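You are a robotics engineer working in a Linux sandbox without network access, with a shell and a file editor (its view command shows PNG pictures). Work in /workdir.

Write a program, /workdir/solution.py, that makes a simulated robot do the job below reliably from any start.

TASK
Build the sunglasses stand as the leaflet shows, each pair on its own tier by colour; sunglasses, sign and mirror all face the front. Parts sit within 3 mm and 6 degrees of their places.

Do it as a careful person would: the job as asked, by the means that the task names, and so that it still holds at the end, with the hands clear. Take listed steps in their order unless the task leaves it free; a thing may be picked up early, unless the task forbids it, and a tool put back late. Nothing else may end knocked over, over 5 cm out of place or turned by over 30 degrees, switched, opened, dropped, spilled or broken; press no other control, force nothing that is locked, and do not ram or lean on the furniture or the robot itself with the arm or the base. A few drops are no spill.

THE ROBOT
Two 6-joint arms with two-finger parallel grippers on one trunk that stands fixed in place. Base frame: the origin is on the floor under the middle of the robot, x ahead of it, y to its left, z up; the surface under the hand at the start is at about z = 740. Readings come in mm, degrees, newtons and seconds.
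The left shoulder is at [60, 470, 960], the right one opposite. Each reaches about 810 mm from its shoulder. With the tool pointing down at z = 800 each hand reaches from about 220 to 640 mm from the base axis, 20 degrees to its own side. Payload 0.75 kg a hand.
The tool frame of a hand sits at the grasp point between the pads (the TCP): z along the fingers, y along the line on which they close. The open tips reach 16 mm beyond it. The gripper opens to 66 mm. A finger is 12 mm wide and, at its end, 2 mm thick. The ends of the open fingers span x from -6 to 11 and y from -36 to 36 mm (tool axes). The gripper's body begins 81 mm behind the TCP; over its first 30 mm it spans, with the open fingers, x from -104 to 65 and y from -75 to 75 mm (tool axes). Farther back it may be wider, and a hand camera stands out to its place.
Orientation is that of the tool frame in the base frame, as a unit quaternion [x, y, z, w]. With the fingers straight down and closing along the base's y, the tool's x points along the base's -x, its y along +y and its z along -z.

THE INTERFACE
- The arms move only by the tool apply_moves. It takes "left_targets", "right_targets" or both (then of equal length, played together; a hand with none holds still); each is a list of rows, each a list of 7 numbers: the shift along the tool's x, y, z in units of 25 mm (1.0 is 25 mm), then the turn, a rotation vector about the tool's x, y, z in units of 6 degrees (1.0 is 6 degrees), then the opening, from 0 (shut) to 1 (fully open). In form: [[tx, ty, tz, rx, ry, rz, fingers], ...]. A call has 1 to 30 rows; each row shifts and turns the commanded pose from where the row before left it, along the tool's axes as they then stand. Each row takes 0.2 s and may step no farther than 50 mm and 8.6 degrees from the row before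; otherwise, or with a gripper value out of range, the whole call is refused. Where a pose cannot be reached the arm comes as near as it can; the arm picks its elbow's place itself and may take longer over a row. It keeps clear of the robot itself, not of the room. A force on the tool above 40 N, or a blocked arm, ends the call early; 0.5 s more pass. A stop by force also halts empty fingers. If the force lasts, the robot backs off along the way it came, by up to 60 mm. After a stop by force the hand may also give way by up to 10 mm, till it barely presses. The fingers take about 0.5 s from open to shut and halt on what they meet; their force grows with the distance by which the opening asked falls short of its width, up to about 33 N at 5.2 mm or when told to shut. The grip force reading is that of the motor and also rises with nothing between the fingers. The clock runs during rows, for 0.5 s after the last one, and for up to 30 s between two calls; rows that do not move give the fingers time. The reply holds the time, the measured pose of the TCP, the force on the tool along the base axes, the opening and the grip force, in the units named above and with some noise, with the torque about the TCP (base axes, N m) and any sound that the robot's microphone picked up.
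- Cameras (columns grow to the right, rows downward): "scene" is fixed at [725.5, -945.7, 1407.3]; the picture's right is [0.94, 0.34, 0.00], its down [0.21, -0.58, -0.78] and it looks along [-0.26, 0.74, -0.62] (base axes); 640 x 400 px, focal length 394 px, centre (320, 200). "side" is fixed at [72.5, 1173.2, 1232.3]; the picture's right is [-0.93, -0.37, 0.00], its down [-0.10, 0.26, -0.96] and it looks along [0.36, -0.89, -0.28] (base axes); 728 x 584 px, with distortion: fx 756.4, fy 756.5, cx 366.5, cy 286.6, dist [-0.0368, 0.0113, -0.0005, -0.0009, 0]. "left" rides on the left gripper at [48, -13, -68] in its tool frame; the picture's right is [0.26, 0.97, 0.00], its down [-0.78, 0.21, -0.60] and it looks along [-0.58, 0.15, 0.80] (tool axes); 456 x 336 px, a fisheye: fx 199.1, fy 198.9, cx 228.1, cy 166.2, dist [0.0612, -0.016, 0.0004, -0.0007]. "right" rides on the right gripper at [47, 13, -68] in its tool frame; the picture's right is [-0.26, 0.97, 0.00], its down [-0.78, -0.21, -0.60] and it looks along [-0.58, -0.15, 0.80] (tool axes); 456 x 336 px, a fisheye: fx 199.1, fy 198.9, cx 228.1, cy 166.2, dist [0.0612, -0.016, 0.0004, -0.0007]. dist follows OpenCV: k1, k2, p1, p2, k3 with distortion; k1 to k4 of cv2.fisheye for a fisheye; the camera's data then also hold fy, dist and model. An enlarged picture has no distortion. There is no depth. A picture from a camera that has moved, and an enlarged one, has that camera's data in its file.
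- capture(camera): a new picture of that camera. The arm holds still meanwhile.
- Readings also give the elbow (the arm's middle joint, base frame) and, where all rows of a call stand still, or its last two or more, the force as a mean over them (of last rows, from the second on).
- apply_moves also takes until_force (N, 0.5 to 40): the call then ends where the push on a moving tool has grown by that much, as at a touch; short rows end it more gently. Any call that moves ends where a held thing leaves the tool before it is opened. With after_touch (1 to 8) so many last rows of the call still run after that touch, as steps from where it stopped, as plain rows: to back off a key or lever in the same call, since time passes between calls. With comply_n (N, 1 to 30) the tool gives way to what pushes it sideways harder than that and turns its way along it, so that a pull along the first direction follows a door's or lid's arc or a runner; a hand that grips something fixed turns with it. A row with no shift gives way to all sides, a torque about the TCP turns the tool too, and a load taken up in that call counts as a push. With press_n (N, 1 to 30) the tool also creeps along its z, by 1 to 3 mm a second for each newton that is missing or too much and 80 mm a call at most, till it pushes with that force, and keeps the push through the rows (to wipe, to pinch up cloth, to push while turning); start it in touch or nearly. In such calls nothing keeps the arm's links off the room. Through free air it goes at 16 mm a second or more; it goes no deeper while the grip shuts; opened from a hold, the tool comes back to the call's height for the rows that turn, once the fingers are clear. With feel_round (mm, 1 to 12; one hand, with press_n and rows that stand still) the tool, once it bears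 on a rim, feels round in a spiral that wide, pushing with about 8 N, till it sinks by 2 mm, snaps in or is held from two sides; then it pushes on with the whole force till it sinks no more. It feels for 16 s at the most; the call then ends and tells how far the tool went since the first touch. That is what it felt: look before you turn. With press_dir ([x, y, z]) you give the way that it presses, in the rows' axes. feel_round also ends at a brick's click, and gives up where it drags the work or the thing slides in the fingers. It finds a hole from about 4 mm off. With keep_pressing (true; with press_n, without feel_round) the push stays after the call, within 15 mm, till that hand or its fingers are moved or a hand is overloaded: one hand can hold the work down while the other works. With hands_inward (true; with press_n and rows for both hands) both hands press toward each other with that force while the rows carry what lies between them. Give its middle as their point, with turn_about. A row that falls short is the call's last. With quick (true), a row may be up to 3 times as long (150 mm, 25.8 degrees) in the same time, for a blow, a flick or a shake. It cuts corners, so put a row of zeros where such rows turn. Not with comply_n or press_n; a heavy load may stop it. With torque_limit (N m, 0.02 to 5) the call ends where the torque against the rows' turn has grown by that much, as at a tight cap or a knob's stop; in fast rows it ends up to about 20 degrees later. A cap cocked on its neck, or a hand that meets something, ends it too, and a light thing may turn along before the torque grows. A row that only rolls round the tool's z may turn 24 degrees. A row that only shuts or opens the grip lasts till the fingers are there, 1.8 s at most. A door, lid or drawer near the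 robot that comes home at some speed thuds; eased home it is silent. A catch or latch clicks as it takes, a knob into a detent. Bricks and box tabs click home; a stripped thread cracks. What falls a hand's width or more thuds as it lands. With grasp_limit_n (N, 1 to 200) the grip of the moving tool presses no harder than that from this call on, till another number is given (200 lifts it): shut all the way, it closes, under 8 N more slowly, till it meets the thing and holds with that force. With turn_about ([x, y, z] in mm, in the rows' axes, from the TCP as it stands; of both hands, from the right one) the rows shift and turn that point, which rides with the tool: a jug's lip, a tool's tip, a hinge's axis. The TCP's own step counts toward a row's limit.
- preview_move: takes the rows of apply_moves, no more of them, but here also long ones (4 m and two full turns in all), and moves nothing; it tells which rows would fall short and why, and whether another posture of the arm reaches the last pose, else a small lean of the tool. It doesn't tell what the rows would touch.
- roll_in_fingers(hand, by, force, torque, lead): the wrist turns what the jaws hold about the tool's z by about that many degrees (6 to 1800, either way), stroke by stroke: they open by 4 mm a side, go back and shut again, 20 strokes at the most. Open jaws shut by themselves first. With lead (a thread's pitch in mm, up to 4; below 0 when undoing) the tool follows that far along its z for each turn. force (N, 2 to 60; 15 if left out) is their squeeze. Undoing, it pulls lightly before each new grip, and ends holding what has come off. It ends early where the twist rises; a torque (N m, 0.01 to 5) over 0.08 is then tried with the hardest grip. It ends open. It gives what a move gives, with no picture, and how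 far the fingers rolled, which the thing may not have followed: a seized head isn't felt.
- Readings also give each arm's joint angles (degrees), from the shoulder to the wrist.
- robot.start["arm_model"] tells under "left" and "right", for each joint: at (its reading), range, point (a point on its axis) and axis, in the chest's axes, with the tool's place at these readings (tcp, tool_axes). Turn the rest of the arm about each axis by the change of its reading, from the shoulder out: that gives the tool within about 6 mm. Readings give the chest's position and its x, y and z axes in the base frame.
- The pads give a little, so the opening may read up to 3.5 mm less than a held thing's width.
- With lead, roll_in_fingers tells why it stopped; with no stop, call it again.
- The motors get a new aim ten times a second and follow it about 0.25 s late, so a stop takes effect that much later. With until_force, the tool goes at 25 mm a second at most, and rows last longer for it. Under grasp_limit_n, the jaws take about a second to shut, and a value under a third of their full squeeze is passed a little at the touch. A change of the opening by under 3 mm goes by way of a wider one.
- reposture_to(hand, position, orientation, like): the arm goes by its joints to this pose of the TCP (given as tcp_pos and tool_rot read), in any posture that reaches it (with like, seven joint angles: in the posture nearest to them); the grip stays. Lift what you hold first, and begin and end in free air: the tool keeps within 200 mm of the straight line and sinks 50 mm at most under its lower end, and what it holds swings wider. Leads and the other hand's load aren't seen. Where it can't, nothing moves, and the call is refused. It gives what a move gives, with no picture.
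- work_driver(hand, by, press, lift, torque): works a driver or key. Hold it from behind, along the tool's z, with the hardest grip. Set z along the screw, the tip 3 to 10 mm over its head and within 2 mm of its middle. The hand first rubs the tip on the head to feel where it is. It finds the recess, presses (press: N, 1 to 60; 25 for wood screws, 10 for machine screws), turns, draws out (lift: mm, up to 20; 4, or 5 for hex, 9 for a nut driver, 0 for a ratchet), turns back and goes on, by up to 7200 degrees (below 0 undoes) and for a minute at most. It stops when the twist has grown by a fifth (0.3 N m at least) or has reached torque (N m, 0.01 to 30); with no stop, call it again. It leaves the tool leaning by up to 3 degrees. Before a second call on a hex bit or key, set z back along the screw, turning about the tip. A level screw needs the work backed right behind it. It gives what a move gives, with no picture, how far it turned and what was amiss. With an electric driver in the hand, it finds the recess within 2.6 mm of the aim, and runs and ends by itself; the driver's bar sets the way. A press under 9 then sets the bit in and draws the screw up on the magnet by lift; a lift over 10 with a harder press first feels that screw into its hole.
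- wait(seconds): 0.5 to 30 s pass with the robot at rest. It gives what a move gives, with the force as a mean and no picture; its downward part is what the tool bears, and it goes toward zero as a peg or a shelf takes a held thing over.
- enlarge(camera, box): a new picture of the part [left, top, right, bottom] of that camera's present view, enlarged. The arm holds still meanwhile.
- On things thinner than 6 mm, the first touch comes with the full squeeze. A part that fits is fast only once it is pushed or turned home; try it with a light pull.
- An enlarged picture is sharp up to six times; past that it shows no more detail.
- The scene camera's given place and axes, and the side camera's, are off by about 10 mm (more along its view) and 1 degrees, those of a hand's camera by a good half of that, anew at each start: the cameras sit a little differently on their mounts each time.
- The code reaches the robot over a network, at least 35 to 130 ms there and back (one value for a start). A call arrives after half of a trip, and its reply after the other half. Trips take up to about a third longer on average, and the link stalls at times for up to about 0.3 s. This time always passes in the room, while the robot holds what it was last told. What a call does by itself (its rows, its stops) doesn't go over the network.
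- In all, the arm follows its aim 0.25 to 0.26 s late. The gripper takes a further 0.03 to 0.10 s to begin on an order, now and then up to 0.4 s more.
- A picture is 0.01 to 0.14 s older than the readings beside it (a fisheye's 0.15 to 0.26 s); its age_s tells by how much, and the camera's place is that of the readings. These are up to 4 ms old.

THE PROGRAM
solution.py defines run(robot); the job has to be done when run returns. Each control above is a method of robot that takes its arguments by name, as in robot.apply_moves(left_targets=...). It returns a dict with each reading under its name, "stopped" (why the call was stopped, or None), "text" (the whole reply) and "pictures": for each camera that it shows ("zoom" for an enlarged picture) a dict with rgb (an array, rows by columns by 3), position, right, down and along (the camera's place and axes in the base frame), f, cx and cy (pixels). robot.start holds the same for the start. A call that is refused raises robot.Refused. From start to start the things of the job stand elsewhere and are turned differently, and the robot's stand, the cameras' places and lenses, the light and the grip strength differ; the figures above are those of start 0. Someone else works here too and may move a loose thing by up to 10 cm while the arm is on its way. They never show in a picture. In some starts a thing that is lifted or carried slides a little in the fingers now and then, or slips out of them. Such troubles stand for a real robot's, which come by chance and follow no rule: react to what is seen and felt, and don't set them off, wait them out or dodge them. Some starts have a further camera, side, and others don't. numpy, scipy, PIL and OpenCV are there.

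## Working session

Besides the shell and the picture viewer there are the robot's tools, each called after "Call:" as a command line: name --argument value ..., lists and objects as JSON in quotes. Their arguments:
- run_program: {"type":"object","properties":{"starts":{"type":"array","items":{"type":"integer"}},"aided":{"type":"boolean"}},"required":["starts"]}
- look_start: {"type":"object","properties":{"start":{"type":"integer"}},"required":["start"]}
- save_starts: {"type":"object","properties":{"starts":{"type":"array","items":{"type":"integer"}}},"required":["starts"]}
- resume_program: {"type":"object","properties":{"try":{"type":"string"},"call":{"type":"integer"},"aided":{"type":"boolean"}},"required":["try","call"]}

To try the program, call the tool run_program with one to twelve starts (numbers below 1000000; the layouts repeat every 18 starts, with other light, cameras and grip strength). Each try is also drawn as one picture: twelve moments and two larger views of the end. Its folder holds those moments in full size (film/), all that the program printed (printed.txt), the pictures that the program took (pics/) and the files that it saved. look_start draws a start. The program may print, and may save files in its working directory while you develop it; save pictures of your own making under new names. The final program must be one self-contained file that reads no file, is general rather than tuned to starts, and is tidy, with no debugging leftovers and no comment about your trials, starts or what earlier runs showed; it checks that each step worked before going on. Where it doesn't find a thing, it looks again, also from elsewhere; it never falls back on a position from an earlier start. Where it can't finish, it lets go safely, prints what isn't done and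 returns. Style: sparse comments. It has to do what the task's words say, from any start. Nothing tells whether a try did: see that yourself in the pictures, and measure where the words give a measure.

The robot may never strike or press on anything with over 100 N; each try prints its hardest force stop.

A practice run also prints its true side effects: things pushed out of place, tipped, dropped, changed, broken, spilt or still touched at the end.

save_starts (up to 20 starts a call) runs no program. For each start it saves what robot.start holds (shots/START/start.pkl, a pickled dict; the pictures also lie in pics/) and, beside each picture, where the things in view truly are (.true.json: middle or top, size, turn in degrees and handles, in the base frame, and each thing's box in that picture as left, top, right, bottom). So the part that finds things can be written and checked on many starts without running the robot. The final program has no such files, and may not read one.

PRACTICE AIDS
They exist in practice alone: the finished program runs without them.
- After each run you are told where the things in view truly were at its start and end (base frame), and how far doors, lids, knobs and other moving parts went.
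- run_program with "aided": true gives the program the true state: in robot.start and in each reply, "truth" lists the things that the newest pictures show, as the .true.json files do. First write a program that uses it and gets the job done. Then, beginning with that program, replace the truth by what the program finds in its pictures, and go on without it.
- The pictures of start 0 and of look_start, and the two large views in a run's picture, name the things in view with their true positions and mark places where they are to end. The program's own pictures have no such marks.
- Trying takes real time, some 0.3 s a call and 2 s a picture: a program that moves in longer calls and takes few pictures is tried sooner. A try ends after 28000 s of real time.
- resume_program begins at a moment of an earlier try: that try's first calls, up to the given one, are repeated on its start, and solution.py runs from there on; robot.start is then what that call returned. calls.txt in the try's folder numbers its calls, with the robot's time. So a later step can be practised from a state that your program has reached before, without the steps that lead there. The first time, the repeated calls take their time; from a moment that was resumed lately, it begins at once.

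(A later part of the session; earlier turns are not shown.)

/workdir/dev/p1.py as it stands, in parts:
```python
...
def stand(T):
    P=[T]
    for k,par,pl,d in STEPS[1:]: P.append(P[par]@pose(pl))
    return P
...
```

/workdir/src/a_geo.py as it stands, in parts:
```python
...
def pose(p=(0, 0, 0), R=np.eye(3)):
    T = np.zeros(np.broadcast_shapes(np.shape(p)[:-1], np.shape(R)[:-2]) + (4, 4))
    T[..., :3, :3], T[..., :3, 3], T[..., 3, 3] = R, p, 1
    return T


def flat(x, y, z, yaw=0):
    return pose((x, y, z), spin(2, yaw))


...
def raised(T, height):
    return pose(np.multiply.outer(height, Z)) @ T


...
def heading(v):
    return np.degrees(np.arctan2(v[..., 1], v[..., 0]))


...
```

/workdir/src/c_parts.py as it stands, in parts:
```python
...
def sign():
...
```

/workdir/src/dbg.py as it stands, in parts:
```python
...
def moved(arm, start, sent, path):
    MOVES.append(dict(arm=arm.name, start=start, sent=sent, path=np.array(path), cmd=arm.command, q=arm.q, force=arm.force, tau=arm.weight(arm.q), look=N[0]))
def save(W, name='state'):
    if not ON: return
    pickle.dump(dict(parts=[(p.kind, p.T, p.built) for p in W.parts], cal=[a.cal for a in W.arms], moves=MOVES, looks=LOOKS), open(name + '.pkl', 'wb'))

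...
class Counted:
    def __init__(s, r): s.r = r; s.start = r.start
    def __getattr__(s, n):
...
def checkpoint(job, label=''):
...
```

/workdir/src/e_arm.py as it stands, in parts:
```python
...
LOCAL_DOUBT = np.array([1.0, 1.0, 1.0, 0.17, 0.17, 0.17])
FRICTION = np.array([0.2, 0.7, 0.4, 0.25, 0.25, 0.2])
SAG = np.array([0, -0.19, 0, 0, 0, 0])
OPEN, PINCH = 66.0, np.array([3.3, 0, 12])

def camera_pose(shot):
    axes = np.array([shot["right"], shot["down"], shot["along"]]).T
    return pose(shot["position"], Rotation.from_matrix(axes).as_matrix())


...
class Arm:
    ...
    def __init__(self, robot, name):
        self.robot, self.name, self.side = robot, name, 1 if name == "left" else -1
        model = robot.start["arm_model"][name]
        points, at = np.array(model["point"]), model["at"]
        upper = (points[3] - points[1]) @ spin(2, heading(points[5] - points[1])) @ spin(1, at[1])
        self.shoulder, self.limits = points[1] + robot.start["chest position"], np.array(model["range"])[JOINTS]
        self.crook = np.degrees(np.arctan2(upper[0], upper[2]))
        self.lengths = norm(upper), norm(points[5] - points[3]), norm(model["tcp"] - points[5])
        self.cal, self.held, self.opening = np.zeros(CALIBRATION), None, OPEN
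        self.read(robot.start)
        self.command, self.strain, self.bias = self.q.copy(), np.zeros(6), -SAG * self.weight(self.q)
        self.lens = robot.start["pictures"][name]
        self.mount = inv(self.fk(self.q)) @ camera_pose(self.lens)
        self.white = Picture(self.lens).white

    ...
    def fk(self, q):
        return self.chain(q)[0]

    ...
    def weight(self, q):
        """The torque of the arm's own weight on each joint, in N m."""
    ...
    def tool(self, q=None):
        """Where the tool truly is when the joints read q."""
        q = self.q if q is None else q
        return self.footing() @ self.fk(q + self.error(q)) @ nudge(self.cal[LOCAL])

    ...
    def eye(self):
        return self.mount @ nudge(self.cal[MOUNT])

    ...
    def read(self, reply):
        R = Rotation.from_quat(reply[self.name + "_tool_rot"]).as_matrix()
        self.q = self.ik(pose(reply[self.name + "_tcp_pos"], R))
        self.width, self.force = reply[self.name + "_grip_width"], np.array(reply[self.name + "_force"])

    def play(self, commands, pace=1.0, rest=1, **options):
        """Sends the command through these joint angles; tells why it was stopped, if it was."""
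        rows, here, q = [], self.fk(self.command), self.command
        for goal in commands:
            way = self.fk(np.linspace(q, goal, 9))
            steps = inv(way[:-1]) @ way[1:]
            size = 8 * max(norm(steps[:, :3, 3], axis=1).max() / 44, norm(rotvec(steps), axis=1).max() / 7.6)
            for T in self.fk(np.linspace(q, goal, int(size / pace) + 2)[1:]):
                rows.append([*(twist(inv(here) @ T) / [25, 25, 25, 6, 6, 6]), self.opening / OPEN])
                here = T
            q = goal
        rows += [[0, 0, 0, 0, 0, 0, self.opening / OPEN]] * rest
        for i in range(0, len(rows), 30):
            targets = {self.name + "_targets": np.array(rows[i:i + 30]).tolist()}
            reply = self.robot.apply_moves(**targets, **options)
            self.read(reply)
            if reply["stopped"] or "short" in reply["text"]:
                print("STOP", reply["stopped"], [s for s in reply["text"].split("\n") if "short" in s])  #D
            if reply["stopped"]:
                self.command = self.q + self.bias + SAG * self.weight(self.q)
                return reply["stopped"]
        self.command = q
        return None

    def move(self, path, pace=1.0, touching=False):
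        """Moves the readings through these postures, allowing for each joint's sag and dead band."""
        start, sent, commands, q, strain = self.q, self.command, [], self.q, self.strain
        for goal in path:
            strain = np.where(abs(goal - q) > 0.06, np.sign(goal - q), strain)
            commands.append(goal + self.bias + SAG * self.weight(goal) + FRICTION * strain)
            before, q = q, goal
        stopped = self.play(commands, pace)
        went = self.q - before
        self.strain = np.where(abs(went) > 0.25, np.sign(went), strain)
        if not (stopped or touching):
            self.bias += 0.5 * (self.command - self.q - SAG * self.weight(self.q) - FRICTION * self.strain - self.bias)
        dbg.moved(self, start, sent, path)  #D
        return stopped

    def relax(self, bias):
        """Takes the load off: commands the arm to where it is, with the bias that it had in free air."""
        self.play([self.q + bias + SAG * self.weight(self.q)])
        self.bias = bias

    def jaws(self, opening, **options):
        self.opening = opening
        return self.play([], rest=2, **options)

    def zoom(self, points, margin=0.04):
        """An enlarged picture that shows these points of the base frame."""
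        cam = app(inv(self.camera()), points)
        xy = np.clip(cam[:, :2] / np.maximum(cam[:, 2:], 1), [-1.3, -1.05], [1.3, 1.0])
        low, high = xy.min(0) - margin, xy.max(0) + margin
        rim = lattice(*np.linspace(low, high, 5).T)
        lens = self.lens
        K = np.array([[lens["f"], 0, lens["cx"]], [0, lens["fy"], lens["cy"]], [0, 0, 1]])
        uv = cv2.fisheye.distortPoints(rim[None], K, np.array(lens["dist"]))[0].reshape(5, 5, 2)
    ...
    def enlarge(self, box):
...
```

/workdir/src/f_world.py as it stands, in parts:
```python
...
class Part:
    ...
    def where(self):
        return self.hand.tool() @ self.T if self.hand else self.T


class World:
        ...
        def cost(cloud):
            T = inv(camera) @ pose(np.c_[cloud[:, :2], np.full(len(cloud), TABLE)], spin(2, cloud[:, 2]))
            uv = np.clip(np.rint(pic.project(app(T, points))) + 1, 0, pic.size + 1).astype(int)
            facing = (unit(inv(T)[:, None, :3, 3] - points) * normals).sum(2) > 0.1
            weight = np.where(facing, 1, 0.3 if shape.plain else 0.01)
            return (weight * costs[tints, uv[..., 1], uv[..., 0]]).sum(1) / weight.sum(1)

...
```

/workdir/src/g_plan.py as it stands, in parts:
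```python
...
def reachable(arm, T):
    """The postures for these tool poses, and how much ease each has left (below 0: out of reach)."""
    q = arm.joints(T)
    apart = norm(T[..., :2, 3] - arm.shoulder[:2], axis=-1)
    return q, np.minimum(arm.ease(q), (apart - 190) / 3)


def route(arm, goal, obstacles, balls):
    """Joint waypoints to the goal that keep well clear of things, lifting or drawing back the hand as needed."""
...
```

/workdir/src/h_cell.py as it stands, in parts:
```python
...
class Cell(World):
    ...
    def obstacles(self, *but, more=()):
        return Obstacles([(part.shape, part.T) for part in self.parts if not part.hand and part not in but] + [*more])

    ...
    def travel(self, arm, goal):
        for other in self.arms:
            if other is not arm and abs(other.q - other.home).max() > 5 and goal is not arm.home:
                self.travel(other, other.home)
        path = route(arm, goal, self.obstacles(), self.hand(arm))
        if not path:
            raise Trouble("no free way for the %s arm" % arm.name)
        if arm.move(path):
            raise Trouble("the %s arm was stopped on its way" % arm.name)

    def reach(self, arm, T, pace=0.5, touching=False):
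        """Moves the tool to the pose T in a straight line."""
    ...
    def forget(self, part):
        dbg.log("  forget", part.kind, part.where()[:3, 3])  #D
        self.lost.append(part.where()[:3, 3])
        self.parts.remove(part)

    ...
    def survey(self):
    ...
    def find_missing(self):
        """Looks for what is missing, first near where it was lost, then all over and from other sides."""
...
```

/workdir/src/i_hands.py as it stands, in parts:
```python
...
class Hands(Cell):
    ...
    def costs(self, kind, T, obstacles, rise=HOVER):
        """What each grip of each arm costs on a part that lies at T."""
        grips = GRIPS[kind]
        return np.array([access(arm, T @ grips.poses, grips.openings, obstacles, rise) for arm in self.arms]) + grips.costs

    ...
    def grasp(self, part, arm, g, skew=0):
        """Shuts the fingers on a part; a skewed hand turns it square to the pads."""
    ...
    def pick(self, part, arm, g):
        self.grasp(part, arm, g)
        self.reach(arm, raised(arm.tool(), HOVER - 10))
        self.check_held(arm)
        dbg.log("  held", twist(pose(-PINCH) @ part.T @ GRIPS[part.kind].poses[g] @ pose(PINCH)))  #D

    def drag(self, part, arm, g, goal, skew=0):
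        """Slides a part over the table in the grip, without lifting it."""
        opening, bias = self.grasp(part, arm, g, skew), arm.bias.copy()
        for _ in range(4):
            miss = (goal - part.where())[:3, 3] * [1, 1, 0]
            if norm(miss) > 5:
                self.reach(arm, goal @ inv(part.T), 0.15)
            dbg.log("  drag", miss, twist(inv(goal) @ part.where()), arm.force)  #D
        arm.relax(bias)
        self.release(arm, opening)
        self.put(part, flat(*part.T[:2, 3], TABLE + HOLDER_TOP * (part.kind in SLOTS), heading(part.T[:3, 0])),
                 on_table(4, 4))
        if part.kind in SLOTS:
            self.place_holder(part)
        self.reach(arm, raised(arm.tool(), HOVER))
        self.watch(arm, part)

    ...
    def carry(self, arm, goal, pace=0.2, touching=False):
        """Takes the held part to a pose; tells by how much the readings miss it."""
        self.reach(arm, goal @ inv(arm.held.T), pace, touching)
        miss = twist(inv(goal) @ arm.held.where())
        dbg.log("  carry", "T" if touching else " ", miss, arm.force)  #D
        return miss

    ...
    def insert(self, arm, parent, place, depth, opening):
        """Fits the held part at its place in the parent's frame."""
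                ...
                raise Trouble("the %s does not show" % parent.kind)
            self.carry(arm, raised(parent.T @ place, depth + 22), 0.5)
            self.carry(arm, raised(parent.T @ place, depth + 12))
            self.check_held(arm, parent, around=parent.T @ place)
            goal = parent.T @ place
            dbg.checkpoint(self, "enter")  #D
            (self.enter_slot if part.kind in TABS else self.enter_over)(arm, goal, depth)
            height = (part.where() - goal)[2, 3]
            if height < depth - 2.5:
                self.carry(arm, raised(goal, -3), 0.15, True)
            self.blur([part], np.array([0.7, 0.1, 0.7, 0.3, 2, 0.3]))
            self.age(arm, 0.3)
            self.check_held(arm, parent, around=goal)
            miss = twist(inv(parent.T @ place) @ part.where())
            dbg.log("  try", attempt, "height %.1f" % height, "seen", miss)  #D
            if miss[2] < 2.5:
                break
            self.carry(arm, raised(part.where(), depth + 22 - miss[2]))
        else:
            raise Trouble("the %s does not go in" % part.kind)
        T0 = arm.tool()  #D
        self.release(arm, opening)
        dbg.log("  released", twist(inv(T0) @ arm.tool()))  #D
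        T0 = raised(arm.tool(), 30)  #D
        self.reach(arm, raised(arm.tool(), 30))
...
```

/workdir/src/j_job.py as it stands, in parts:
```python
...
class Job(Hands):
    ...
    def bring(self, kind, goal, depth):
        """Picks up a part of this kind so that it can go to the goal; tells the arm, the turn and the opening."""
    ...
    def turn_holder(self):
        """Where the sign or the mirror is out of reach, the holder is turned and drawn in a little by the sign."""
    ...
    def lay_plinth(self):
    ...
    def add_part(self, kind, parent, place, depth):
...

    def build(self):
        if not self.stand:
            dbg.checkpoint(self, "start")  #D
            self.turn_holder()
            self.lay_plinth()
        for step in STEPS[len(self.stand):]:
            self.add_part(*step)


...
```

```bash
cd /workdir; python - <<'E'
import re
p='src/e_arm.py'; s=open(p).read()
s=s.replace('''FRICTION = np.array([0.2, 0.7, 0.4, 0.25, 0.25, 0.2])
SAG = np.array([0, -0.19, 0, 0, 0, 0])
''','''FRICTION, DRAG = np.array([0.12, 0.15, 0.3, 0.1, 0.15, 0.12]), np.array([0, 0.085, 0, 0, 0, 0])
SAG = np.array([0, -0.16, -0.145, 0, 0, 0])
''')
s=s.replace('''        self.command, self.strain, self.bias = self.q.copy(), np.zeros(6), -SAG * self.weight(self.q)
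''','''        self.strain, self.bias = np.zeros(6), np.zeros(6)
        self.command, self.adrift = self.aim(self.q, 0), True
''')
a=s.index('            if reply["stopped"] or "short"'); b=s.index('    def jaws(')
s=s[:a]+'''            if reply["stopped"] or "short" in reply["text"]:
                print("STOP", reply["stopped"], [s for s in reply["text"].split("\\n") if "short" in s])  #D
                self.adrift = True
            if reply["stopped"]:
                self.command = self.aim(self.q, 0)
                return reply["stopped"]
        self.command = q
        return None

    def anchor(self):
        """Rows only shift the command, so it is set outright whenever it is not known."""
        T, self.adrift = self.fk(self.command), False
        try:
            self.read(self.robot.reposture_to(hand=self.name, position=T[:3, 3].tolist(),
                                              orientation=Rotation.from_matrix(T[:3, :3]).as_quat().tolist(),
                                              like=np.insert(self.command, 2, 0).tolist()))
        except self.robot.Refused:
            self.adrift = True

    def aim(self, q, strain):
        """The command that brings the readings to q, against each joint's sag and friction."""
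        load = self.weight(q)
        return q + self.bias + SAG * load + (FRICTION + DRAG * abs(load)) * strain

    def move(self, path, pace=1.0, touching=False):
        """Moves the readings through these postures."""
        commands, q, strain = [], self.q, self.strain
        start, sent = self.q, self.command  #D
        for goal in path:
            strain = np.where(abs(goal - q) > 0.06, np.sign(goal - q), strain)
            commands.append(self.aim(goal, strain))
            before, q = q, goal
        stopped = self.play(commands, pace)
        went = self.q - before
        self.strain = np.where(abs(went) > 0.25, np.sign(went), strain)
        if not (stopped or touching):
            self.bias += (0.7 if self.adrift else 0.25) * (self.command - self.aim(self.q, self.strain))
        dbg.moved(self, start, sent, path)  #D
        return stopped

    def relax(self):
        self.play([self.aim(self.q, 0)])

'''+s[b:]
open(p,'w').write(s)
p='src/h_cell.py'; s=open(p).read()
s=s.replace('''        path = route(arm, goal''','''        if arm.adrift:
            arm.anchor()
        path = route(arm, goal''')
open(p,'w').write(s)
p='src/i_hands.py'; s=open(p).read()
s=s.replace('''        opening, bias = self.grasp(part, arm, g, skew), arm.bias.copy()''','''        opening = self.grasp(part, arm, g, skew)''')
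s=s.replace('''                self.reach(arm, goal @ inv(part.T), 0.15)
''','''                self.reach(arm, goal @ inv(part.T) @ lead, 0.15, True)
                lead = lead @ inv(arm.tool()) @ pose((goal - part.where())[:3, 3] * [0.8, 0.8, 0]) @ arm.tool()
''').replace('''        opening = self.grasp(part, arm, g, skew)
''','''        opening, lead = self.grasp(part, arm, g, skew), np.eye(4)
''').replace("arm.relax(bias)","arm.relax()")
open(p,'w').write(s)
p='src/dbg.py'; s=open(p).read()
s=s.replace("def __init__(s, r): s.r = r; s.start = r.start","def __init__(s, r): s.r = r; s.start = r.start; s.Refused = r.Refused")
open(p,'w').write(s)
E
cat dev/use.sh dev/res.py dev/lg.sh dev/mo.py; cat dev/fake.py
```

```text
#!/bin/bash
# use.sh module [run call]
sed -i "s/^from .* import run/from $1 import run/" /workdir/solution.py; [ -n "$2" ] && echo "$2 $3" > /workdir/dev/res.txt; true
from j_job import *
import json
def run(robot):
    r,c=open('/workdir/dev/res.txt').read().split()
    job=dbg.restore(robot,r,int(c))
    try: job.build()
    except Trouble as t: print('Not done:',t)
    finally: dbg.save(job)
#!/bin/bash
# lg.sh run from_pattern nlines [width]
grep -v -e '  found' -e '  tried' /workdir/runs/$1/log.txt | sed -n "/$2/,\$p" | cut -c1-${4:-150} | head -${3:-60}
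import sys,glob,cv2; sys.path.insert(0,'/workdir/dev')
from mont import mont
# mo.py run cols scale n1 n2 ...
run,cols,sc=sys.argv[1],int(sys.argv[2]),float(sys.argv[3]); ims=[];lab=[]
for a in sys.argv[4:]:
    r=run
    if ':' in a: s,a=a.split(':'); r=run.split('_')[0]+'_start'+s
    for n in (range(int(a.split('-')[0]),int(a.split('-')[1])+1) if '-' in a else [int(a)]):
        im=cv2.imread('/workdir/runs/%s/o/%03d.jpg'%(r,n))
        if im is not None: ims.append(cv2.resize(im[...,::-1],None,fx=sc,fy=sc,interpolation=cv2.INTER_AREA if sc<1 else cv2.INTER_CUBIC)); lab.append(n)
mont(ims,cols,'/workdir/v/m.jpg',lab)
from off import *
import j_job as J, e_arm, traceback
e_arm.FRICTION[:]=0; e_arm.SAG[:]=0
NAME={'stand plinth':'plinth','tier beam':'beam','stand post':'post'}
class Robot(Stub):
    def __init__(s,st):
        super().__init__(st); s.T={n:pose(s.start[n+'_tcp_pos'],Rotation.from_quat(s.start[n+'_tool_rot']).as_matrix()) for n in('left','right')}; s.t=0; s.grab=0
    def apply_moves(s,left_targets=None,right_targets=None,**o):
        n='left' if left_targets else 'right'; rows=left_targets or right_targets; s.t+=.2*len(rows)+.7
        for r in rows: s.T[n]=s.T[n]@nudge(np.array(r[:6])*[25,25,25,6,6,6])
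        return {n+'_tcp_pos':s.T[n][:3,3],n+'_tool_rot':Rotation.from_matrix(s.T[n][:3,:3]).as_quat(),n+'_grip_width':r[6]*66 or s.grab,n+'_force':[0,0,0],'stopped':None,'text':''}
class Fake(J.Job):
    def look(s,arm,points,*first): arm.robot.t+=1.5; return list(first)
    def grasp(s,part,arm,g,*a):
        arm.robot.grab=J.GRIPS[part.kind].widths[g]-1; s.n+=1; G=J.GRIPS[part.kind].poses[g]; s.note.append('%s%s%d'%(dbg.short(part.kind)[:2],arm.name[0].upper(),round(np.degrees(np.arctan2(G[2,0],-G[2,2]))))); return super().grasp(part,arm,g,*a)
    def set_down(s,*a): s.note[-1]='('+s.note[-1]+')'; return super().set_down(*a)
    def draw_in(s,p): s.note.append('DRAW'); return super().draw_in(p)
EXTRA=pickle.load(open('/workdir/dev/extra.pkl','rb')) if os.path.exists('/workdir/dev/extra.pkl') else {}
def make(st):
    W=Fake(Robot(st)); W.n=0; W.note=[]
    for t in truth(st):
        k=NAME.get(t['name'],t['name'])
        if 'sungl' in k: k={762:'yellow',761:'teal',763:'pink'}[round(t['centre'][2])]+' sunglasses'
        W.add(k,flat(*t['centre'][:2],TABLE,t['yaw']),on_table(1,1))
    for k,T in EXTRA[st%18].items(): W.add(k,T,on_table(1,1))
    return W
if __name__=='__main__':
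    v=len(sys.argv)>2
    if not v: dbg.log=lambda *a:None
    for st in eval(sys.argv[1]):
        if st%18 not in EXTRA: continue
        W=make(st); t=time.time(); err=''
        try: W.build() if hasattr(W,'build') else (W.lay_plinth(),[W.add_part(*s) for s in STEPS[1:]])
        except Trouble as e: err='TROUBLE '+str(e)
        print(st,'cpu %.0f robot %.0f picks %d'%(time.time()-t,W.arms[0].robot.t,W.n),W.site is not None and W.site[:2,3].round(),err,' '.join(W.note),flush=True)
```

```bash
cd /workdir; cat > dev/x3.py <<'E'
from j_job import *
import os
def zoomat(robot,cam,p,r,name):
    c=robot.start['pictures'][cam]; v=app(inv(camera_pose(c)),p); u=v[:2]/v[2]*c['f']+[c['cx'],c['cy']]; h=r/v[2]*c['f']
    s=robot.enlarge(camera=cam,box=[int(x) for x in np.r_[u-h,u+h]])['pictures']['zoom']; cv2.imwrite(name+'.png',s['rgb'][...,::-1])
def run(robot):
    robot=dbg.Counted(robot); job=Job(robot); first=os.getcwd().endswith('start0')
    try:
        job.survey(); job.turn_holder(); job.lay_plinth()
        kind='sign' if first else 'mirror'
        part=job.the(kind); cost=job.costs(kind,part.T,job.obstacles(part))
        if first:
            arm,turn,opening=job.bring(kind,job.stand[0].T@pose(STEPS[1][2]),10)
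        else:
            a,g=np.unravel_index(cost.argmin(),cost.shape); arm=job.arms[a]; job.pick(part,arm,g)
        cam='side' if 'side' in robot.start['pictures'] else 'scene'
        best=None
        for yaw in(0,180):
            p=np.array([380,430,930.]); face=heading(robot.start['pictures'][cam]['position']-p)
            q,e=reachable(arm,(flat(*p,face+90+yaw)@inv(part.T))[None])
            if best is None or e[0]>best[0]: best=e[0],q[0]
        job.travel(arm,best[1]); zoomat(robot,cam,part.where()[:3,3]+15*Z,70,'held')
        if first:
            job.insert(arm,job.stand[0],pose(STEPS[1][2])@turn,10,opening)
    except Trouble as t: print('Not done',t)
    finally: dbg.save(job)
E
dev/use.sh x3; cat solution.py
```

```text
import os, sys
os.environ['OMP_NUM_THREADS']=os.environ['OPENBLAS_NUM_THREADS']='1'
sys.path[:0]=['/workdir/src','/workdir/dev']
from x3 import run
```

Call:
run_program --starts '[0,18]'

```text
start 0: the program ran to its end; ended at 192 s after 118 calls; force stops 0; side effects: none; picture: runs/018_start0/film.png
truly, at the start (base frame, mm): stand plinth middle [432.0, -114.0, 777.0], turned 70.0 degrees; tier beam middle [685.0, -315.0, 752.0], turned -149.0 degrees; grooved bar middle [727.0, -490.0, 747.0], turned -98.0 degrees; temple bar middle [511.0, -484.0, 748.0], turned -90.0 degrees; show sunglasses middle [337.0, 263.0, 762.0], turned -73.0 degrees; stand post middle [311.0, -253.0, 786.0], turned 85.0 degrees; tier beam middle [334.0, -310.0, 752.0], turned -89.0 degrees; grooved bar middle [480.0, -278.0, 747.0], turned 46.0 degrees; temple bar middle [555.0, -509.0, 748.0], turned 90.0 degrees; show sunglasses middle [348.0, 71.0, 761.0], turned -99.0 degrees; stand post middle [287.0, -41.0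, 786.0], turned -117.0 degrees; tier beam middle [299.0, -452.0, 752.0], turned 156.0 degrees; grooved bar middle [678.0, -131.0, 747.0], turned 77.0 degrees; temple bar middle [623.0, -507.0, 748.0], turned -94.0 degrees; show sunglasses middle [490.0, 115.0, 763.0], turned -97.0 degrees; stand post middle [586.0, -17.0, 786.0], turned 136.0 degrees
truly, at the end (base frame, mm): stand plinth middle [359.0, -19.0, 777.0], turned 69.0 degrees; tier beam middle [685.0, -315.0, 752.0], turned -149.0 degrees; grooved bar middle [727.0, -490.0, 747.0], turned -98.0 degrees; temple bar middle [511.0, -484.0, 748.0], turned -90.0 degrees; show sunglasses middle [337.0, 263.0, 762.0], turned -73.0 degrees; stand post middle [311.0, -253.0, 786.0], turned 85.0 degrees; tier beam middle [334.0, -310.0, 752.0], turned -89.0 degrees; grooved bar middle [480.0, -278.0, 747.0], turned 46.0 degrees; temple bar middle [555.0, -509.0, 748.0], turned 90.0 degrees; show sunglasses middle [512.0, 405.0, 761.0], turned -24.0 degrees; stand post middle [585.0, -189.0, 786.0], turned 152.0 degrees; tier beam middle [299.0, -452.0, 752.0], turned 156.0 degrees; grooved bar middle [678.0, -131.0, 747.0], turned 77.0 degrees; temple bar middle [623.0, -507.0, 748.0], turned -94.0 degrees; show sunglasses middle [495.0, 114.0, 763.0], turned -98.0 degrees; stand post middle [586.0, -17.0, 786.0], turned 136.0 degrees

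start 18: the program ran to its end; ended at 128 s after 80 calls; force stops 0; side effects: none; picture: runs/018_start18/film.png
truly, at the start (base frame, mm): stand plinth middle [432.0, -114.0, 777.0], turned 70.0 degrees; tier beam middle [685.0, -315.0, 752.0], turned -149.0 degrees; grooved bar middle [727.0, -490.0, 747.0], turned -98.0 degrees; temple bar middle [511.0, -484.0, 748.0], turned -90.0 degrees; show sunglasses middle [337.0, 263.0, 762.0], turned -73.0 degrees; stand post middle [311.0, -253.0, 786.0], turned 85.0 degrees; tier beam middle [334.0, -310.0, 752.0], turned -89.0 degrees; grooved bar middle [480.0, -278.0, 747.0], turned 46.0 degrees; temple bar middle [555.0, -509.0, 748.0], turned 90.0 degrees; show sunglasses middle [348.0, 71.0, 761.0], turned -99.0 degrees; stand post middle [287.0, -41.0, 786.0], turned -117.0 degrees; tier beam middle [299.0, -452.0, 752.0], turned 156.0 degrees; grooved bar middle [678.0, -131.0, 747.0], turned 77.0 degrees; temple bar middle [623.0, -507.0, 748.0], turned -94.0 degrees; show sunglasses middle [490.0, 115.0, 763.0], turned -97.0 degrees; stand post middle [586.0, -17.0, 786.0], turned 136.0 degrees
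truly, at the end (base frame, mm): stand plinth middle [442.0, -44.0, 777.0], turned 67.0 degrees; tier beam middle [685.0, -315.0, 752.0], turned -149.0 degrees; grooved bar middle [727.0, -490.0, 747.0], turned -98.0 degrees; temple bar middle [511.0, -484.0, 748.0], turned -90.0 degrees; show sunglasses middle [337.0, 263.0, 762.0], turned -73.0 degrees; stand post middle [311.0, -253.0, 786.0], turned 85.0 degrees; tier beam middle [334.0, -310.0, 752.0], turned -89.0 degrees; grooved bar middle [480.0, -278.0, 747.0], turned 46.0 degrees; temple bar middle [555.0, -509.0, 748.0], turned 90.0 degrees; show sunglasses middle [371.0, 413.0, 761.0], turned 19.0 degrees; stand post middle [386.0, 119.0, 786.0], turned 87.0 degrees; tier beam middle [299.0, -452.0, 752.0], turned 156.0 degrees; grooved bar middle [678.0, -131.0, 747.0], turned 77.0 degrees; temple bar middle [623.0, -507.0, 748.0], turned -94.0 degrees; show sunglasses middle [498.0, 114.0, 763.0], turned -98.0 degrees; stand post middle [586.0, -17.0, 786.0], turned 136.0 degrees
Not done the plinth is not where it was
```

```bash
cd /workdir; dev/lg.sh 018_start0 'CHECKPOINT\|SITE' 200 | tail -62; echo; dev/lg.sh 018_start18 'SITE' 200 | tail -12
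```

```text
  64 SHIFT post [289.3 -42.2] [ 587.  -189.8] 11
  64 GRASP post right 35 [289.3 -42.2 740. ] tilt 9.0
  69 L15 r post[0.48 0.48 0.97 n174 s1.2]
  71 L16 r post[0.54 0.50 0.92 n182 s0.7]
  72   at grip [-0.3 -0.3  0.1]
  73   width 22.8 24
  75 L17 r post[0.52 0.44 0.95 n183 s0.3] plinth[0.54 0.52 0.97 n94 s0.4]
  75   held [ 0.3 -0.1 -0.5 -0.  -0.1  0.1]
  79 L18 r post[0.38 0.31 0.95 n184 s0.3] gbar[0.70 0.54 0.75 n26 s0.3]
  80   carry   [ 0.6  1.6 -1.4  0.4 -0.1 -0.2] [-4.4 -1.8  0.9]
  81   carry T [-0.8  0.3  3.2  0.1  0.2  0.1] [-4.4 -2.9  5.5]
  83 L19 r post[0.53 0.34 0.98 n172 s0.4]
  84 SHIFT teal sunglasses [350.6  70.9] [513.7 406.8] 11
  84 GRASP teal sunglasses left 11 [350.6  70.9 740.1] tilt 0.0
  89 L20 l teal[0.43 0.33 0.87 n500 s0.6] pink[0.60 0.54 0.93 n211 s0.9]
  91 L21 l teal[0.49 0.32 0.92 n474 s1.4]
  91   at grip [0.2 1.  0.7]
  92   width 4.9 6
  94   wider pink sunglasses
  94 L22 l teal[0.46 0.28 0.95 n262 s0.5] pink[0.49 0.44 0.93 n371 s0.8] !plinth[0.00 0.00 0.00 n0 s0.0] post[0.67 0.59 0.99 n141 s0.5] !gbar[0.83 0.5
  94   held [ 0.1  0.   0.3  0.1 -0.7  0.3]
  98 L23 l teal[0.51 0.37 0.95 n257 s0.5]
  99   carry   [-1.3 -0.1 -0.1 -0.   0.1  0. ] [-5.5  1.2  1.9]
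 101   carry T [ 1.5  0.3  3.7  0.2 -0.4  0. ] [-6.8  1.4  7.4]
 104 L24 l teal[0.45 0.30 0.90 n500 s1.6]
 104 GRASP plinth right 11 [ 434.9 -115.   740. ] tilt 0.0
 108 L25 r plinth[0.67 0.63 0.99 n458 s0.7]
 110 L26 r plinth[0.69 0.63 0.97 n431 s1.2] !gbar[0.00 0.00 0.00 n0 s0.0] post[0.76 0.57 0.99 n68 s0.9] beam[0.49 0.35 0.95 n147 s0.6] gbar[0.60 0.53 
 111   at grip [-0.4 -0.7  0.5]
 111   width 23.6 24
 114   drag [-74.5  95.5  -0. ] [ -4.7 -17.9   0.4  -0.4  -0.2  -1.3] [ -2.6 -11.    2.4]
 116   drag [-15.2  10.6  -0. ] [ 0.1 -0.7  0.3 -0.5 -0.1 -1.1] [ -3.1 -10.1   2.9]
 116   drag [-0.7  0.1 -0. ] [ 0.1 -0.7  0.3 -0.5 -0.1 -1.1] [ -3.1 -10.1   2.9]
 116   drag [-0.7  0.1 -0. ] [ 0.1 -0.7  0.3 -0.5 -0.1 -1.1] [ -3.1 -10.1   2.9]
 118 L27 r plinth[0.67 0.62 0.96 n431 s0.6]
 124 SITE [360.6 -20.6] 68.76617021172453 265.4848728204228
 124 GRASP sign left 15 [528.  281.3 758. ] tilt 36.0
 129 L28 l sign[0.74 0.51 0.97 n108 s0.7] holder[0.53 0.50 0.72 n57 s0.2] mirror[0.52 0.50 0.77 n30 s0.6]
 131 L29 l sign[0.69 0.55 0.97 n120 s1.7] holder[0.52 0.48 0.59 n57 s1.0] mirror[0.69 0.51 0.77 n31 s0.6]
 132   at grip [-1.5 -0.8 -0.5]
 133   width 3.7 5
 135 L30 l sign[0.54 0.49 0.82 n86 s0.4] mirror[0.35 0.27 0.89 n87 s3.7] !holder[0.22 0.07 0.72 n53 s1.2]
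 135   held [-0.4 -0.  -1.9 -0.1  0.2 -0.1]
 146 L31 l sign[0.58 0.54 0.91 n88 s0.6] plinth[0.67 0.62 0.91 n281 s1.6]
 148   carry   [ 1.1  1.3 -1.1  0.4 -0.3 -0. ] [-7.6  7.8  0.1]
 149   carry   [ 1.   0.2 -0.1  0.1 -0.3  0.1] [ 0.6 -0.1  1.5]
 149 L32 l sign[0.63 0.54 0.92 n88 s0.4] plinth[0.63 0.55 0.41 n81 s2.0]
 149 CHECKPOINT 105 enter
 151   carry   [-0.7  1.  -0.4  0.  -0.  -0.2] [ 7.  -8.1 -4.5]
 152   carry   [-0.9 -0.2  1.4 -0.2  0.1  0.1] [ 2.  -0.7  2. ]
 153   carry T [-0.8  1.   0.9  0.3  0.1 -0.2] [-7.1  6.9  2.4]
 155   carry T [ 1.6 -2.5  1.2 -0.1 -0.   0.3] [-4.5  4.9  2. ]
 159   carry T [ 1.7 -0.7 -0.9 -0.1 -0.2  0.1] [-6.8  6.6  2.4]
 161   carry T [ 2.1 -0.6 -0.5 -0.2 -0.2 -0.1] [-8.5  9.5  2.5]
 163   carry T [ 0.7  0.3  0.3 -0.2 -0.2  0.2] [ 7.2 -8.2 -4. ]
 164   carry T [-1.2 -0.9  4.8 -0.1  0.3  0.1] [0.1 1.4 8.9]
 165 L33 l sign[0.70 0.54 0.91 n70 s0.5] plinth[0.60 0.41 0.64 n62 s0.4]
 165   try 0 height 4.4 seen [ 0.6 -1.4  2.4 -0.1  1.2 -0. ]
 166   released [ 1.4  0.3  0.7 -0.1  0.1 -0.1]
 167   raised [-1.  -0.3 -0.4 -0.1 -0.4  0.2]
 167 L34 l sign[0.65 0.52 0.97 n122 s0.8] plinth[0.64 0.42 0.78 n57 s0.8]
 167   RESULT sign 0 [-0.5 -0.7  0.9  0.5  1.  -0.1]

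  94   at grip [0.3 0.4 1.5]
  94   at grip [-0.4  0.1  0.5]
  95   width 46.4 48
  97 L22 l post[0.61 0.54 0.91 n253 s0.4]
  97   held [ 0.4 -0.   0.4  0.1  0.1 -0.1]
 101 L23 l post[0.67 0.63 0.99 n253 s0.1] yellow[0.55 0.49 0.67 n58 s1.3]
 103   carry   [ 1.8 -2.   0.7 -0.2 -0.2  0.5] [ 0.4 -0.6  2.3]
 103   carry T [-1.1 -0.6  3.2 -0.2 -0.1  0.1] [ 0.5  0.7 10.2]
 106 L24 l post[0.56 0.49 0.99 n256 s0.8]
 107 GRASP plinth right 11 [ 436.5 -114.7  740. ] tilt 0.0
 111 L25 r !plinth[0.07 0.02 0.41 n465 s1.6]
 111   forget plinth [ 436.5 -114.7  740. ]
```

View /workdir/runs/018_start0/held.png

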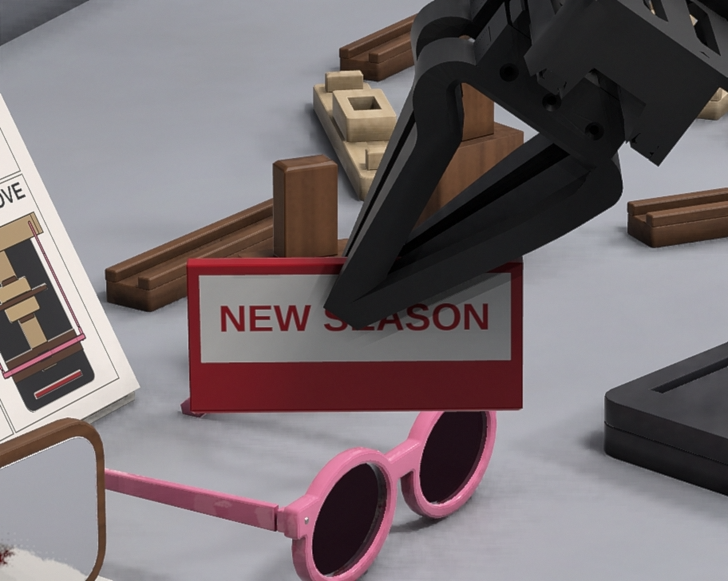

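```bash
cd /workdir
python - <<'E'
p='src/j_job.py'; s=open(p).read()
a=s.index('    def build(self):'); b=s.index('def run(robot)')
s=s[:a]+'''    def recover(self):
        for arm in self.arms:
            part = arm.held
            if part:
                arm.jaws(0)
            if part and arm.width < 1.5:
                self.forget(part)
                arm.held = None
            if arm.tool()[2, 3] < 1000:
                self.reach(arm, raised(arm.tool(), 30))
        self.find_missing()

    def build(self):
        dbg.checkpoint(self, "start")  #D
        for _ in range(8):
            try:
                if not self.stand:
                    self.turn_holder()
                    self.lay_plinth()
                for step in STEPS[len(self.stand):]:
                    self.add_part(*step)
                return
            except Trouble as trouble:
                dbg.log("TROUBLE", trouble)  #D
                print(trouble)
                if any(arm.held and arm.width > 1.5 for arm in self.arms):
                    raise
                self.recover()


'''+s[b:]
open(p,'w').write(s)
p='src/i_hands.py'; s=open(p).read()
s=s.replace('''            if height < depth - 2.5:
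                self.carry(arm, raised(goal, -3), 0.15, True)
''','''            if height < depth - 2.5:
                self.carry(arm, raised(goal, -3), 0.15, True)
                arm.relax()
''').replace('''            if miss[2] < 2.5:
                break''','''            if miss[2] < 3.5:
                break''')
open(p,'w').write(s)
E
dev/use.sh j_job
```

```text
(no output)
```

Call:
run_program --starts '[0,1,15]'

```text
start 0: the program ran to its end; ended at 342 s after 232 calls; force stops 0; side effects: cs beam1 is still touched; picture: runs/019_start0/film.png
truly, at the start (base frame, mm): stand plinth middle [432.0, -114.0, 777.0], turned 70.0 degrees; tier beam middle [685.0, -315.0, 752.0], turned -149.0 degrees; grooved bar middle [727.0, -490.0, 747.0], turned -98.0 degrees; temple bar middle [511.0, -484.0, 748.0], turned -90.0 degrees; show sunglasses middle [337.0, 263.0, 762.0], turned -73.0 degrees; stand post middle [311.0, -253.0, 786.0], turned 85.0 degrees; tier beam middle [334.0, -310.0, 752.0], turned -89.0 degrees; grooved bar middle [480.0, -278.0, 747.0], turned 46.0 degrees; temple bar middle [555.0, -509.0, 748.0], turned 90.0 degrees; show sunglasses middle [348.0, 71.0, 761.0], turned -99.0 degrees; stand post middle [287.0, -41.0, 786.0], turned -117.0 degrees; tier beam middle [299.0, -452.0, 752.0], turned 156.0 degrees; grooved bar middle [678.0, -131.0, 747.0], turned 77.0 degrees; temple bar middle [623.0, -507.0, 748.0], turned -94.0 degrees; show sunglasses middle [490.0, 115.0, 763.0], turned -97.0 degrees; stand post middle [586.0, -17.0, 786.0], turned 136.0 degrees
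truly, at the end (base frame, mm): stand plinth middle [349.0, -20.0, 777.0], turned 70.0 degrees; tier beam middle [685.0, -315.0, 752.0], turned -149.0 degrees; grooved bar middle [727.0, -490.0, 747.0], turned -98.0 degrees; temple bar middle [511.0, -484.0, 748.0], turned -90.0 degrees; show sunglasses middle [337.0, 263.0, 762.0], turned -73.0 degrees; stand post middle [311.0, -253.0, 786.0], turned 85.0 degrees; tier beam middle [324.0, -11.0, 865.0], turned 71.0 degrees; grooved bar middle [480.0, -278.0, 747.0], turned 46.0 degrees; temple bar middle [555.0, -509.0, 748.0], turned 90.0 degrees; show sunglasses middle [354.0, 419.0, 761.0], turned 17.0 degrees; stand post middle [582.0, -174.0, 786.0], turned -17.0 degrees; tier beam middle [346.0, -528.0, 752.0], turned 162.0 degrees; grooved bar middle [678.0, -131.0, 747.0], turned 77.0 degrees; temple bar middle [623.0, -507.0, 748.0], turned -94.0 degrees; show sunglasses middle [494.0, 114.0, 763.0], turned -98.0 degrees; stand post middle [586.0, -17.0, 786.0], turned 136.0 degrees
the beam is not where it was
the beam is not where it was
STOP None ["right hand out of reach, approached as far as the arm can: row 6 (row 6: the arm would meet the robot's body; short by 5.0 mm and 0.0 degrees)"]
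STOP None ["right hand out of reach, approached as far as the arm can: row 6 (row 6: the arm would meet the robot's body; short by 6.0 mm and 0.0 degrees)"]
STOP None ["right hand out of reach, approached as far as the arm can: row 4 (row 4: the arm would meet the robot's body; short by 5.0 mm and 0.0 degrees)"]
STOP None ["right hand out of reach, approached as far as the arm can: row 4 (row 4: the arm would meet the robot's body; short by 4.0 mm and 0.0 degrees)"]
STOP None ["right hand out of reach, approached as far as the arm can: row 4 (row 4: the arm would meet the robot's body; short by 5.0 mm and 0.0 degrees)"]
STOP None ["right hand out of reach, approached as far as the arm can: row 4 (row 4: the arm would meet the robot's body; short by 4.0 mm and 0.0 degrees)"]
the beam does not go in
Not done: the beam does not go in

start 1: the program ran to its end; ended at 1996 s after 1374 calls; force stops 0; side effects: none; picture: runs/019_start1/film.png
truly, at the start (base frame, mm): stand plinth middle [457.0, -35.0, 777.0], turned -68.0 degrees; tier beam middle [362.0, -155.0, 752.0], turned -90.0 degrees; grooved bar middle [639.0, -50.0, 747.0], turned 102.0 degrees; temple bar middle [485.0, -416.0, 748.0], turned -87.0 degrees; show sunglasses middle [395.0, 404.0, 762.0], turned -99.0 degrees; stand post middle [347.0, 148.0, 786.0], turned 27.0 degrees; tier beam middle [346.0, -204.0, 752.0], turned -92.0 degrees; grooved bar middle [611.0, -197.0, 747.0], turned -65.0 degrees; temple bar middle [543.0, -392.0, 748.0], turned -83.0 degrees; show sunglasses middle [293.0, 115.0, 761.0], turned -82.0 degrees; stand post middle [292.0, -48.0, 786.0], turned 99.0 degrees; tier beam middle [352.0, -417.0, 752.0], turned 19.0 degrees; grooved bar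 middle [728.0, -383.0, 747.0], turned -138.0 degrees; temple bar middle [603.0, -357.0, 748.0], turned -85.0 degrees; show sunglasses middle [519.0, 185.0, 763.0], turned -113.0 degrees; stand post middle [414.0, -270.0, 786.0], turned 14.0 degrees
truly, at the end (base frame, mm): stand plinth middle [350.0, -42.0, 777.0], turned -69.0 degrees; tier beam middle [374.0, -33.0, 788.0], turned -71.0 degrees; grooved bar middle [651.0, -36.0, 747.0], turned 100.0 degrees; temple bar middle [485.0, -416.0, 748.0], turned -87.0 degrees; show sunglasses middle [312.0, -53.0, 820.0], turned -76.0 degrees; stand post middle [347.0, 148.0, 786.0], turned 27.0 degrees; tier beam middle [374.0, -33.0, 866.0], turned -74.0 degrees; grooved bar middle [590.0, -207.0, 752.0], turned -65.0 degrees; temple bar middle [483.0, -62.0, 748.0], turned -56.0 degrees; show sunglasses middle [293.0, 115.0, 761.0], turned -82.0 degrees; stand post middle [334.0, 277.0, 786.0], turned 34.0 degrees; tier beam middle [352.0, -417.0, 752.0], turned 19.0 degrees; grooved bar middle [312.0, -54.0, 795.0], turned -74.0 degrees; temple bar middle [436.0, -12.0, 796.0], turned -74.0 degrees; show sunglasses middle [519.0, 185.0, 763.0], turned -113.0 degrees; stand post middle [374.0, -33.0, 846.0], turned 108.0 degrees
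out of the right arm's reach
out of the right arm's reach
out of the right arm's reach
out of the right arm's reach
out of the right arm's reach
out of the right arm's reach
out of the right arm's reach
out of the right arm's reach

start 15: the program ran to its end; ended at 551 s after 399 calls; force stops 0; side effects: cs teal is still touched; picture: runs/019_start15/film.png
truly, at the start (base frame, mm): stand plinth middle [611.0, -65.0, 777.0], turned -93.0 degrees; tier beam middle [372.0, -266.0, 752.0], turned -93.0 degrees; grooved bar middle [425.0, -529.0, 747.0], turned 103.0 degrees; temple bar middle [607.0, -469.0, 748.0], turned -81.0 degrees; show sunglasses middle [302.0, 249.0, 762.0], turned -66.0 degrees; stand post middle [423.0, 63.0, 786.0], turned 99.0 degrees; tier beam middle [359.0, -171.0, 752.0], turned 65.0 degrees; grooved bar middle [707.0, -465.0, 747.0], turned -126.0 degrees; temple bar middle [677.0, -318.0, 748.0], turned 1.0 degrees; show sunglasses middle [332.0, 66.0, 761.0], turned -75.0 degrees; stand post middle [478.0, -54.0, 786.0], turned -124.0 degrees; tier beam middle [398.0, -317.0, 752.0], turned -90.0 degrees; grooved bar middle [690.0, -220.0, 747.0], turned 32.0 degrees; temple bar middle [522.0, -339.0, 748.0], turned -88.0 degrees; show sunglasses middle [488.0, 62.0, 763.0], turned -84.0 degrees; stand post middle [543.0, 94.0, 786.0], turned -166.0 degrees
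truly, at the end (base frame, mm): stand plinth middle [364.0, -57.0, 777.0], turned -97.0 degrees; tier beam middle [390.0, -59.0, 866.0], turned -97.0 degrees; grooved bar middle [326.0, -50.0, 795.0], turned -97.0 degrees; temple bar middle [454.0, -67.0, 874.0], turned -99.0 degrees; show sunglasses middle [325.0, -52.0, 820.0], turned -97.0 degrees; stand post middle [423.0, 63.0, 786.0], turned 99.0 degrees; tier beam middle [390.0, -59.0, 788.0], turned -98.0 degrees; grooved bar middle [707.0, -465.0, 747.0], turned -126.0 degrees; temple bar middle [677.0, -318.0, 748.0], turned 1.0 degrees; show sunglasses middle [292.0, -19.0, 932.0], turned -96.0 degrees; stand post middle [390.0, -59.0, 846.0], turned 83.0 degrees; tier beam middle [398.0, -317.0, 752.0], turned -90.0 degrees; grooved bar middle [328.0, -51.0, 879.0], turned 83.0 degrees; temple bar middle [455.0, -68.0, 796.0], turned -98.0 degrees; show sunglasses middle [597.0, 394.0, 763.0], turned 48.0 degrees; stand post middle [543.0, 94.0, 786.0], turned -166.0 degrees
the grooved bar does not show
Not done: the grooved bar does not show
```

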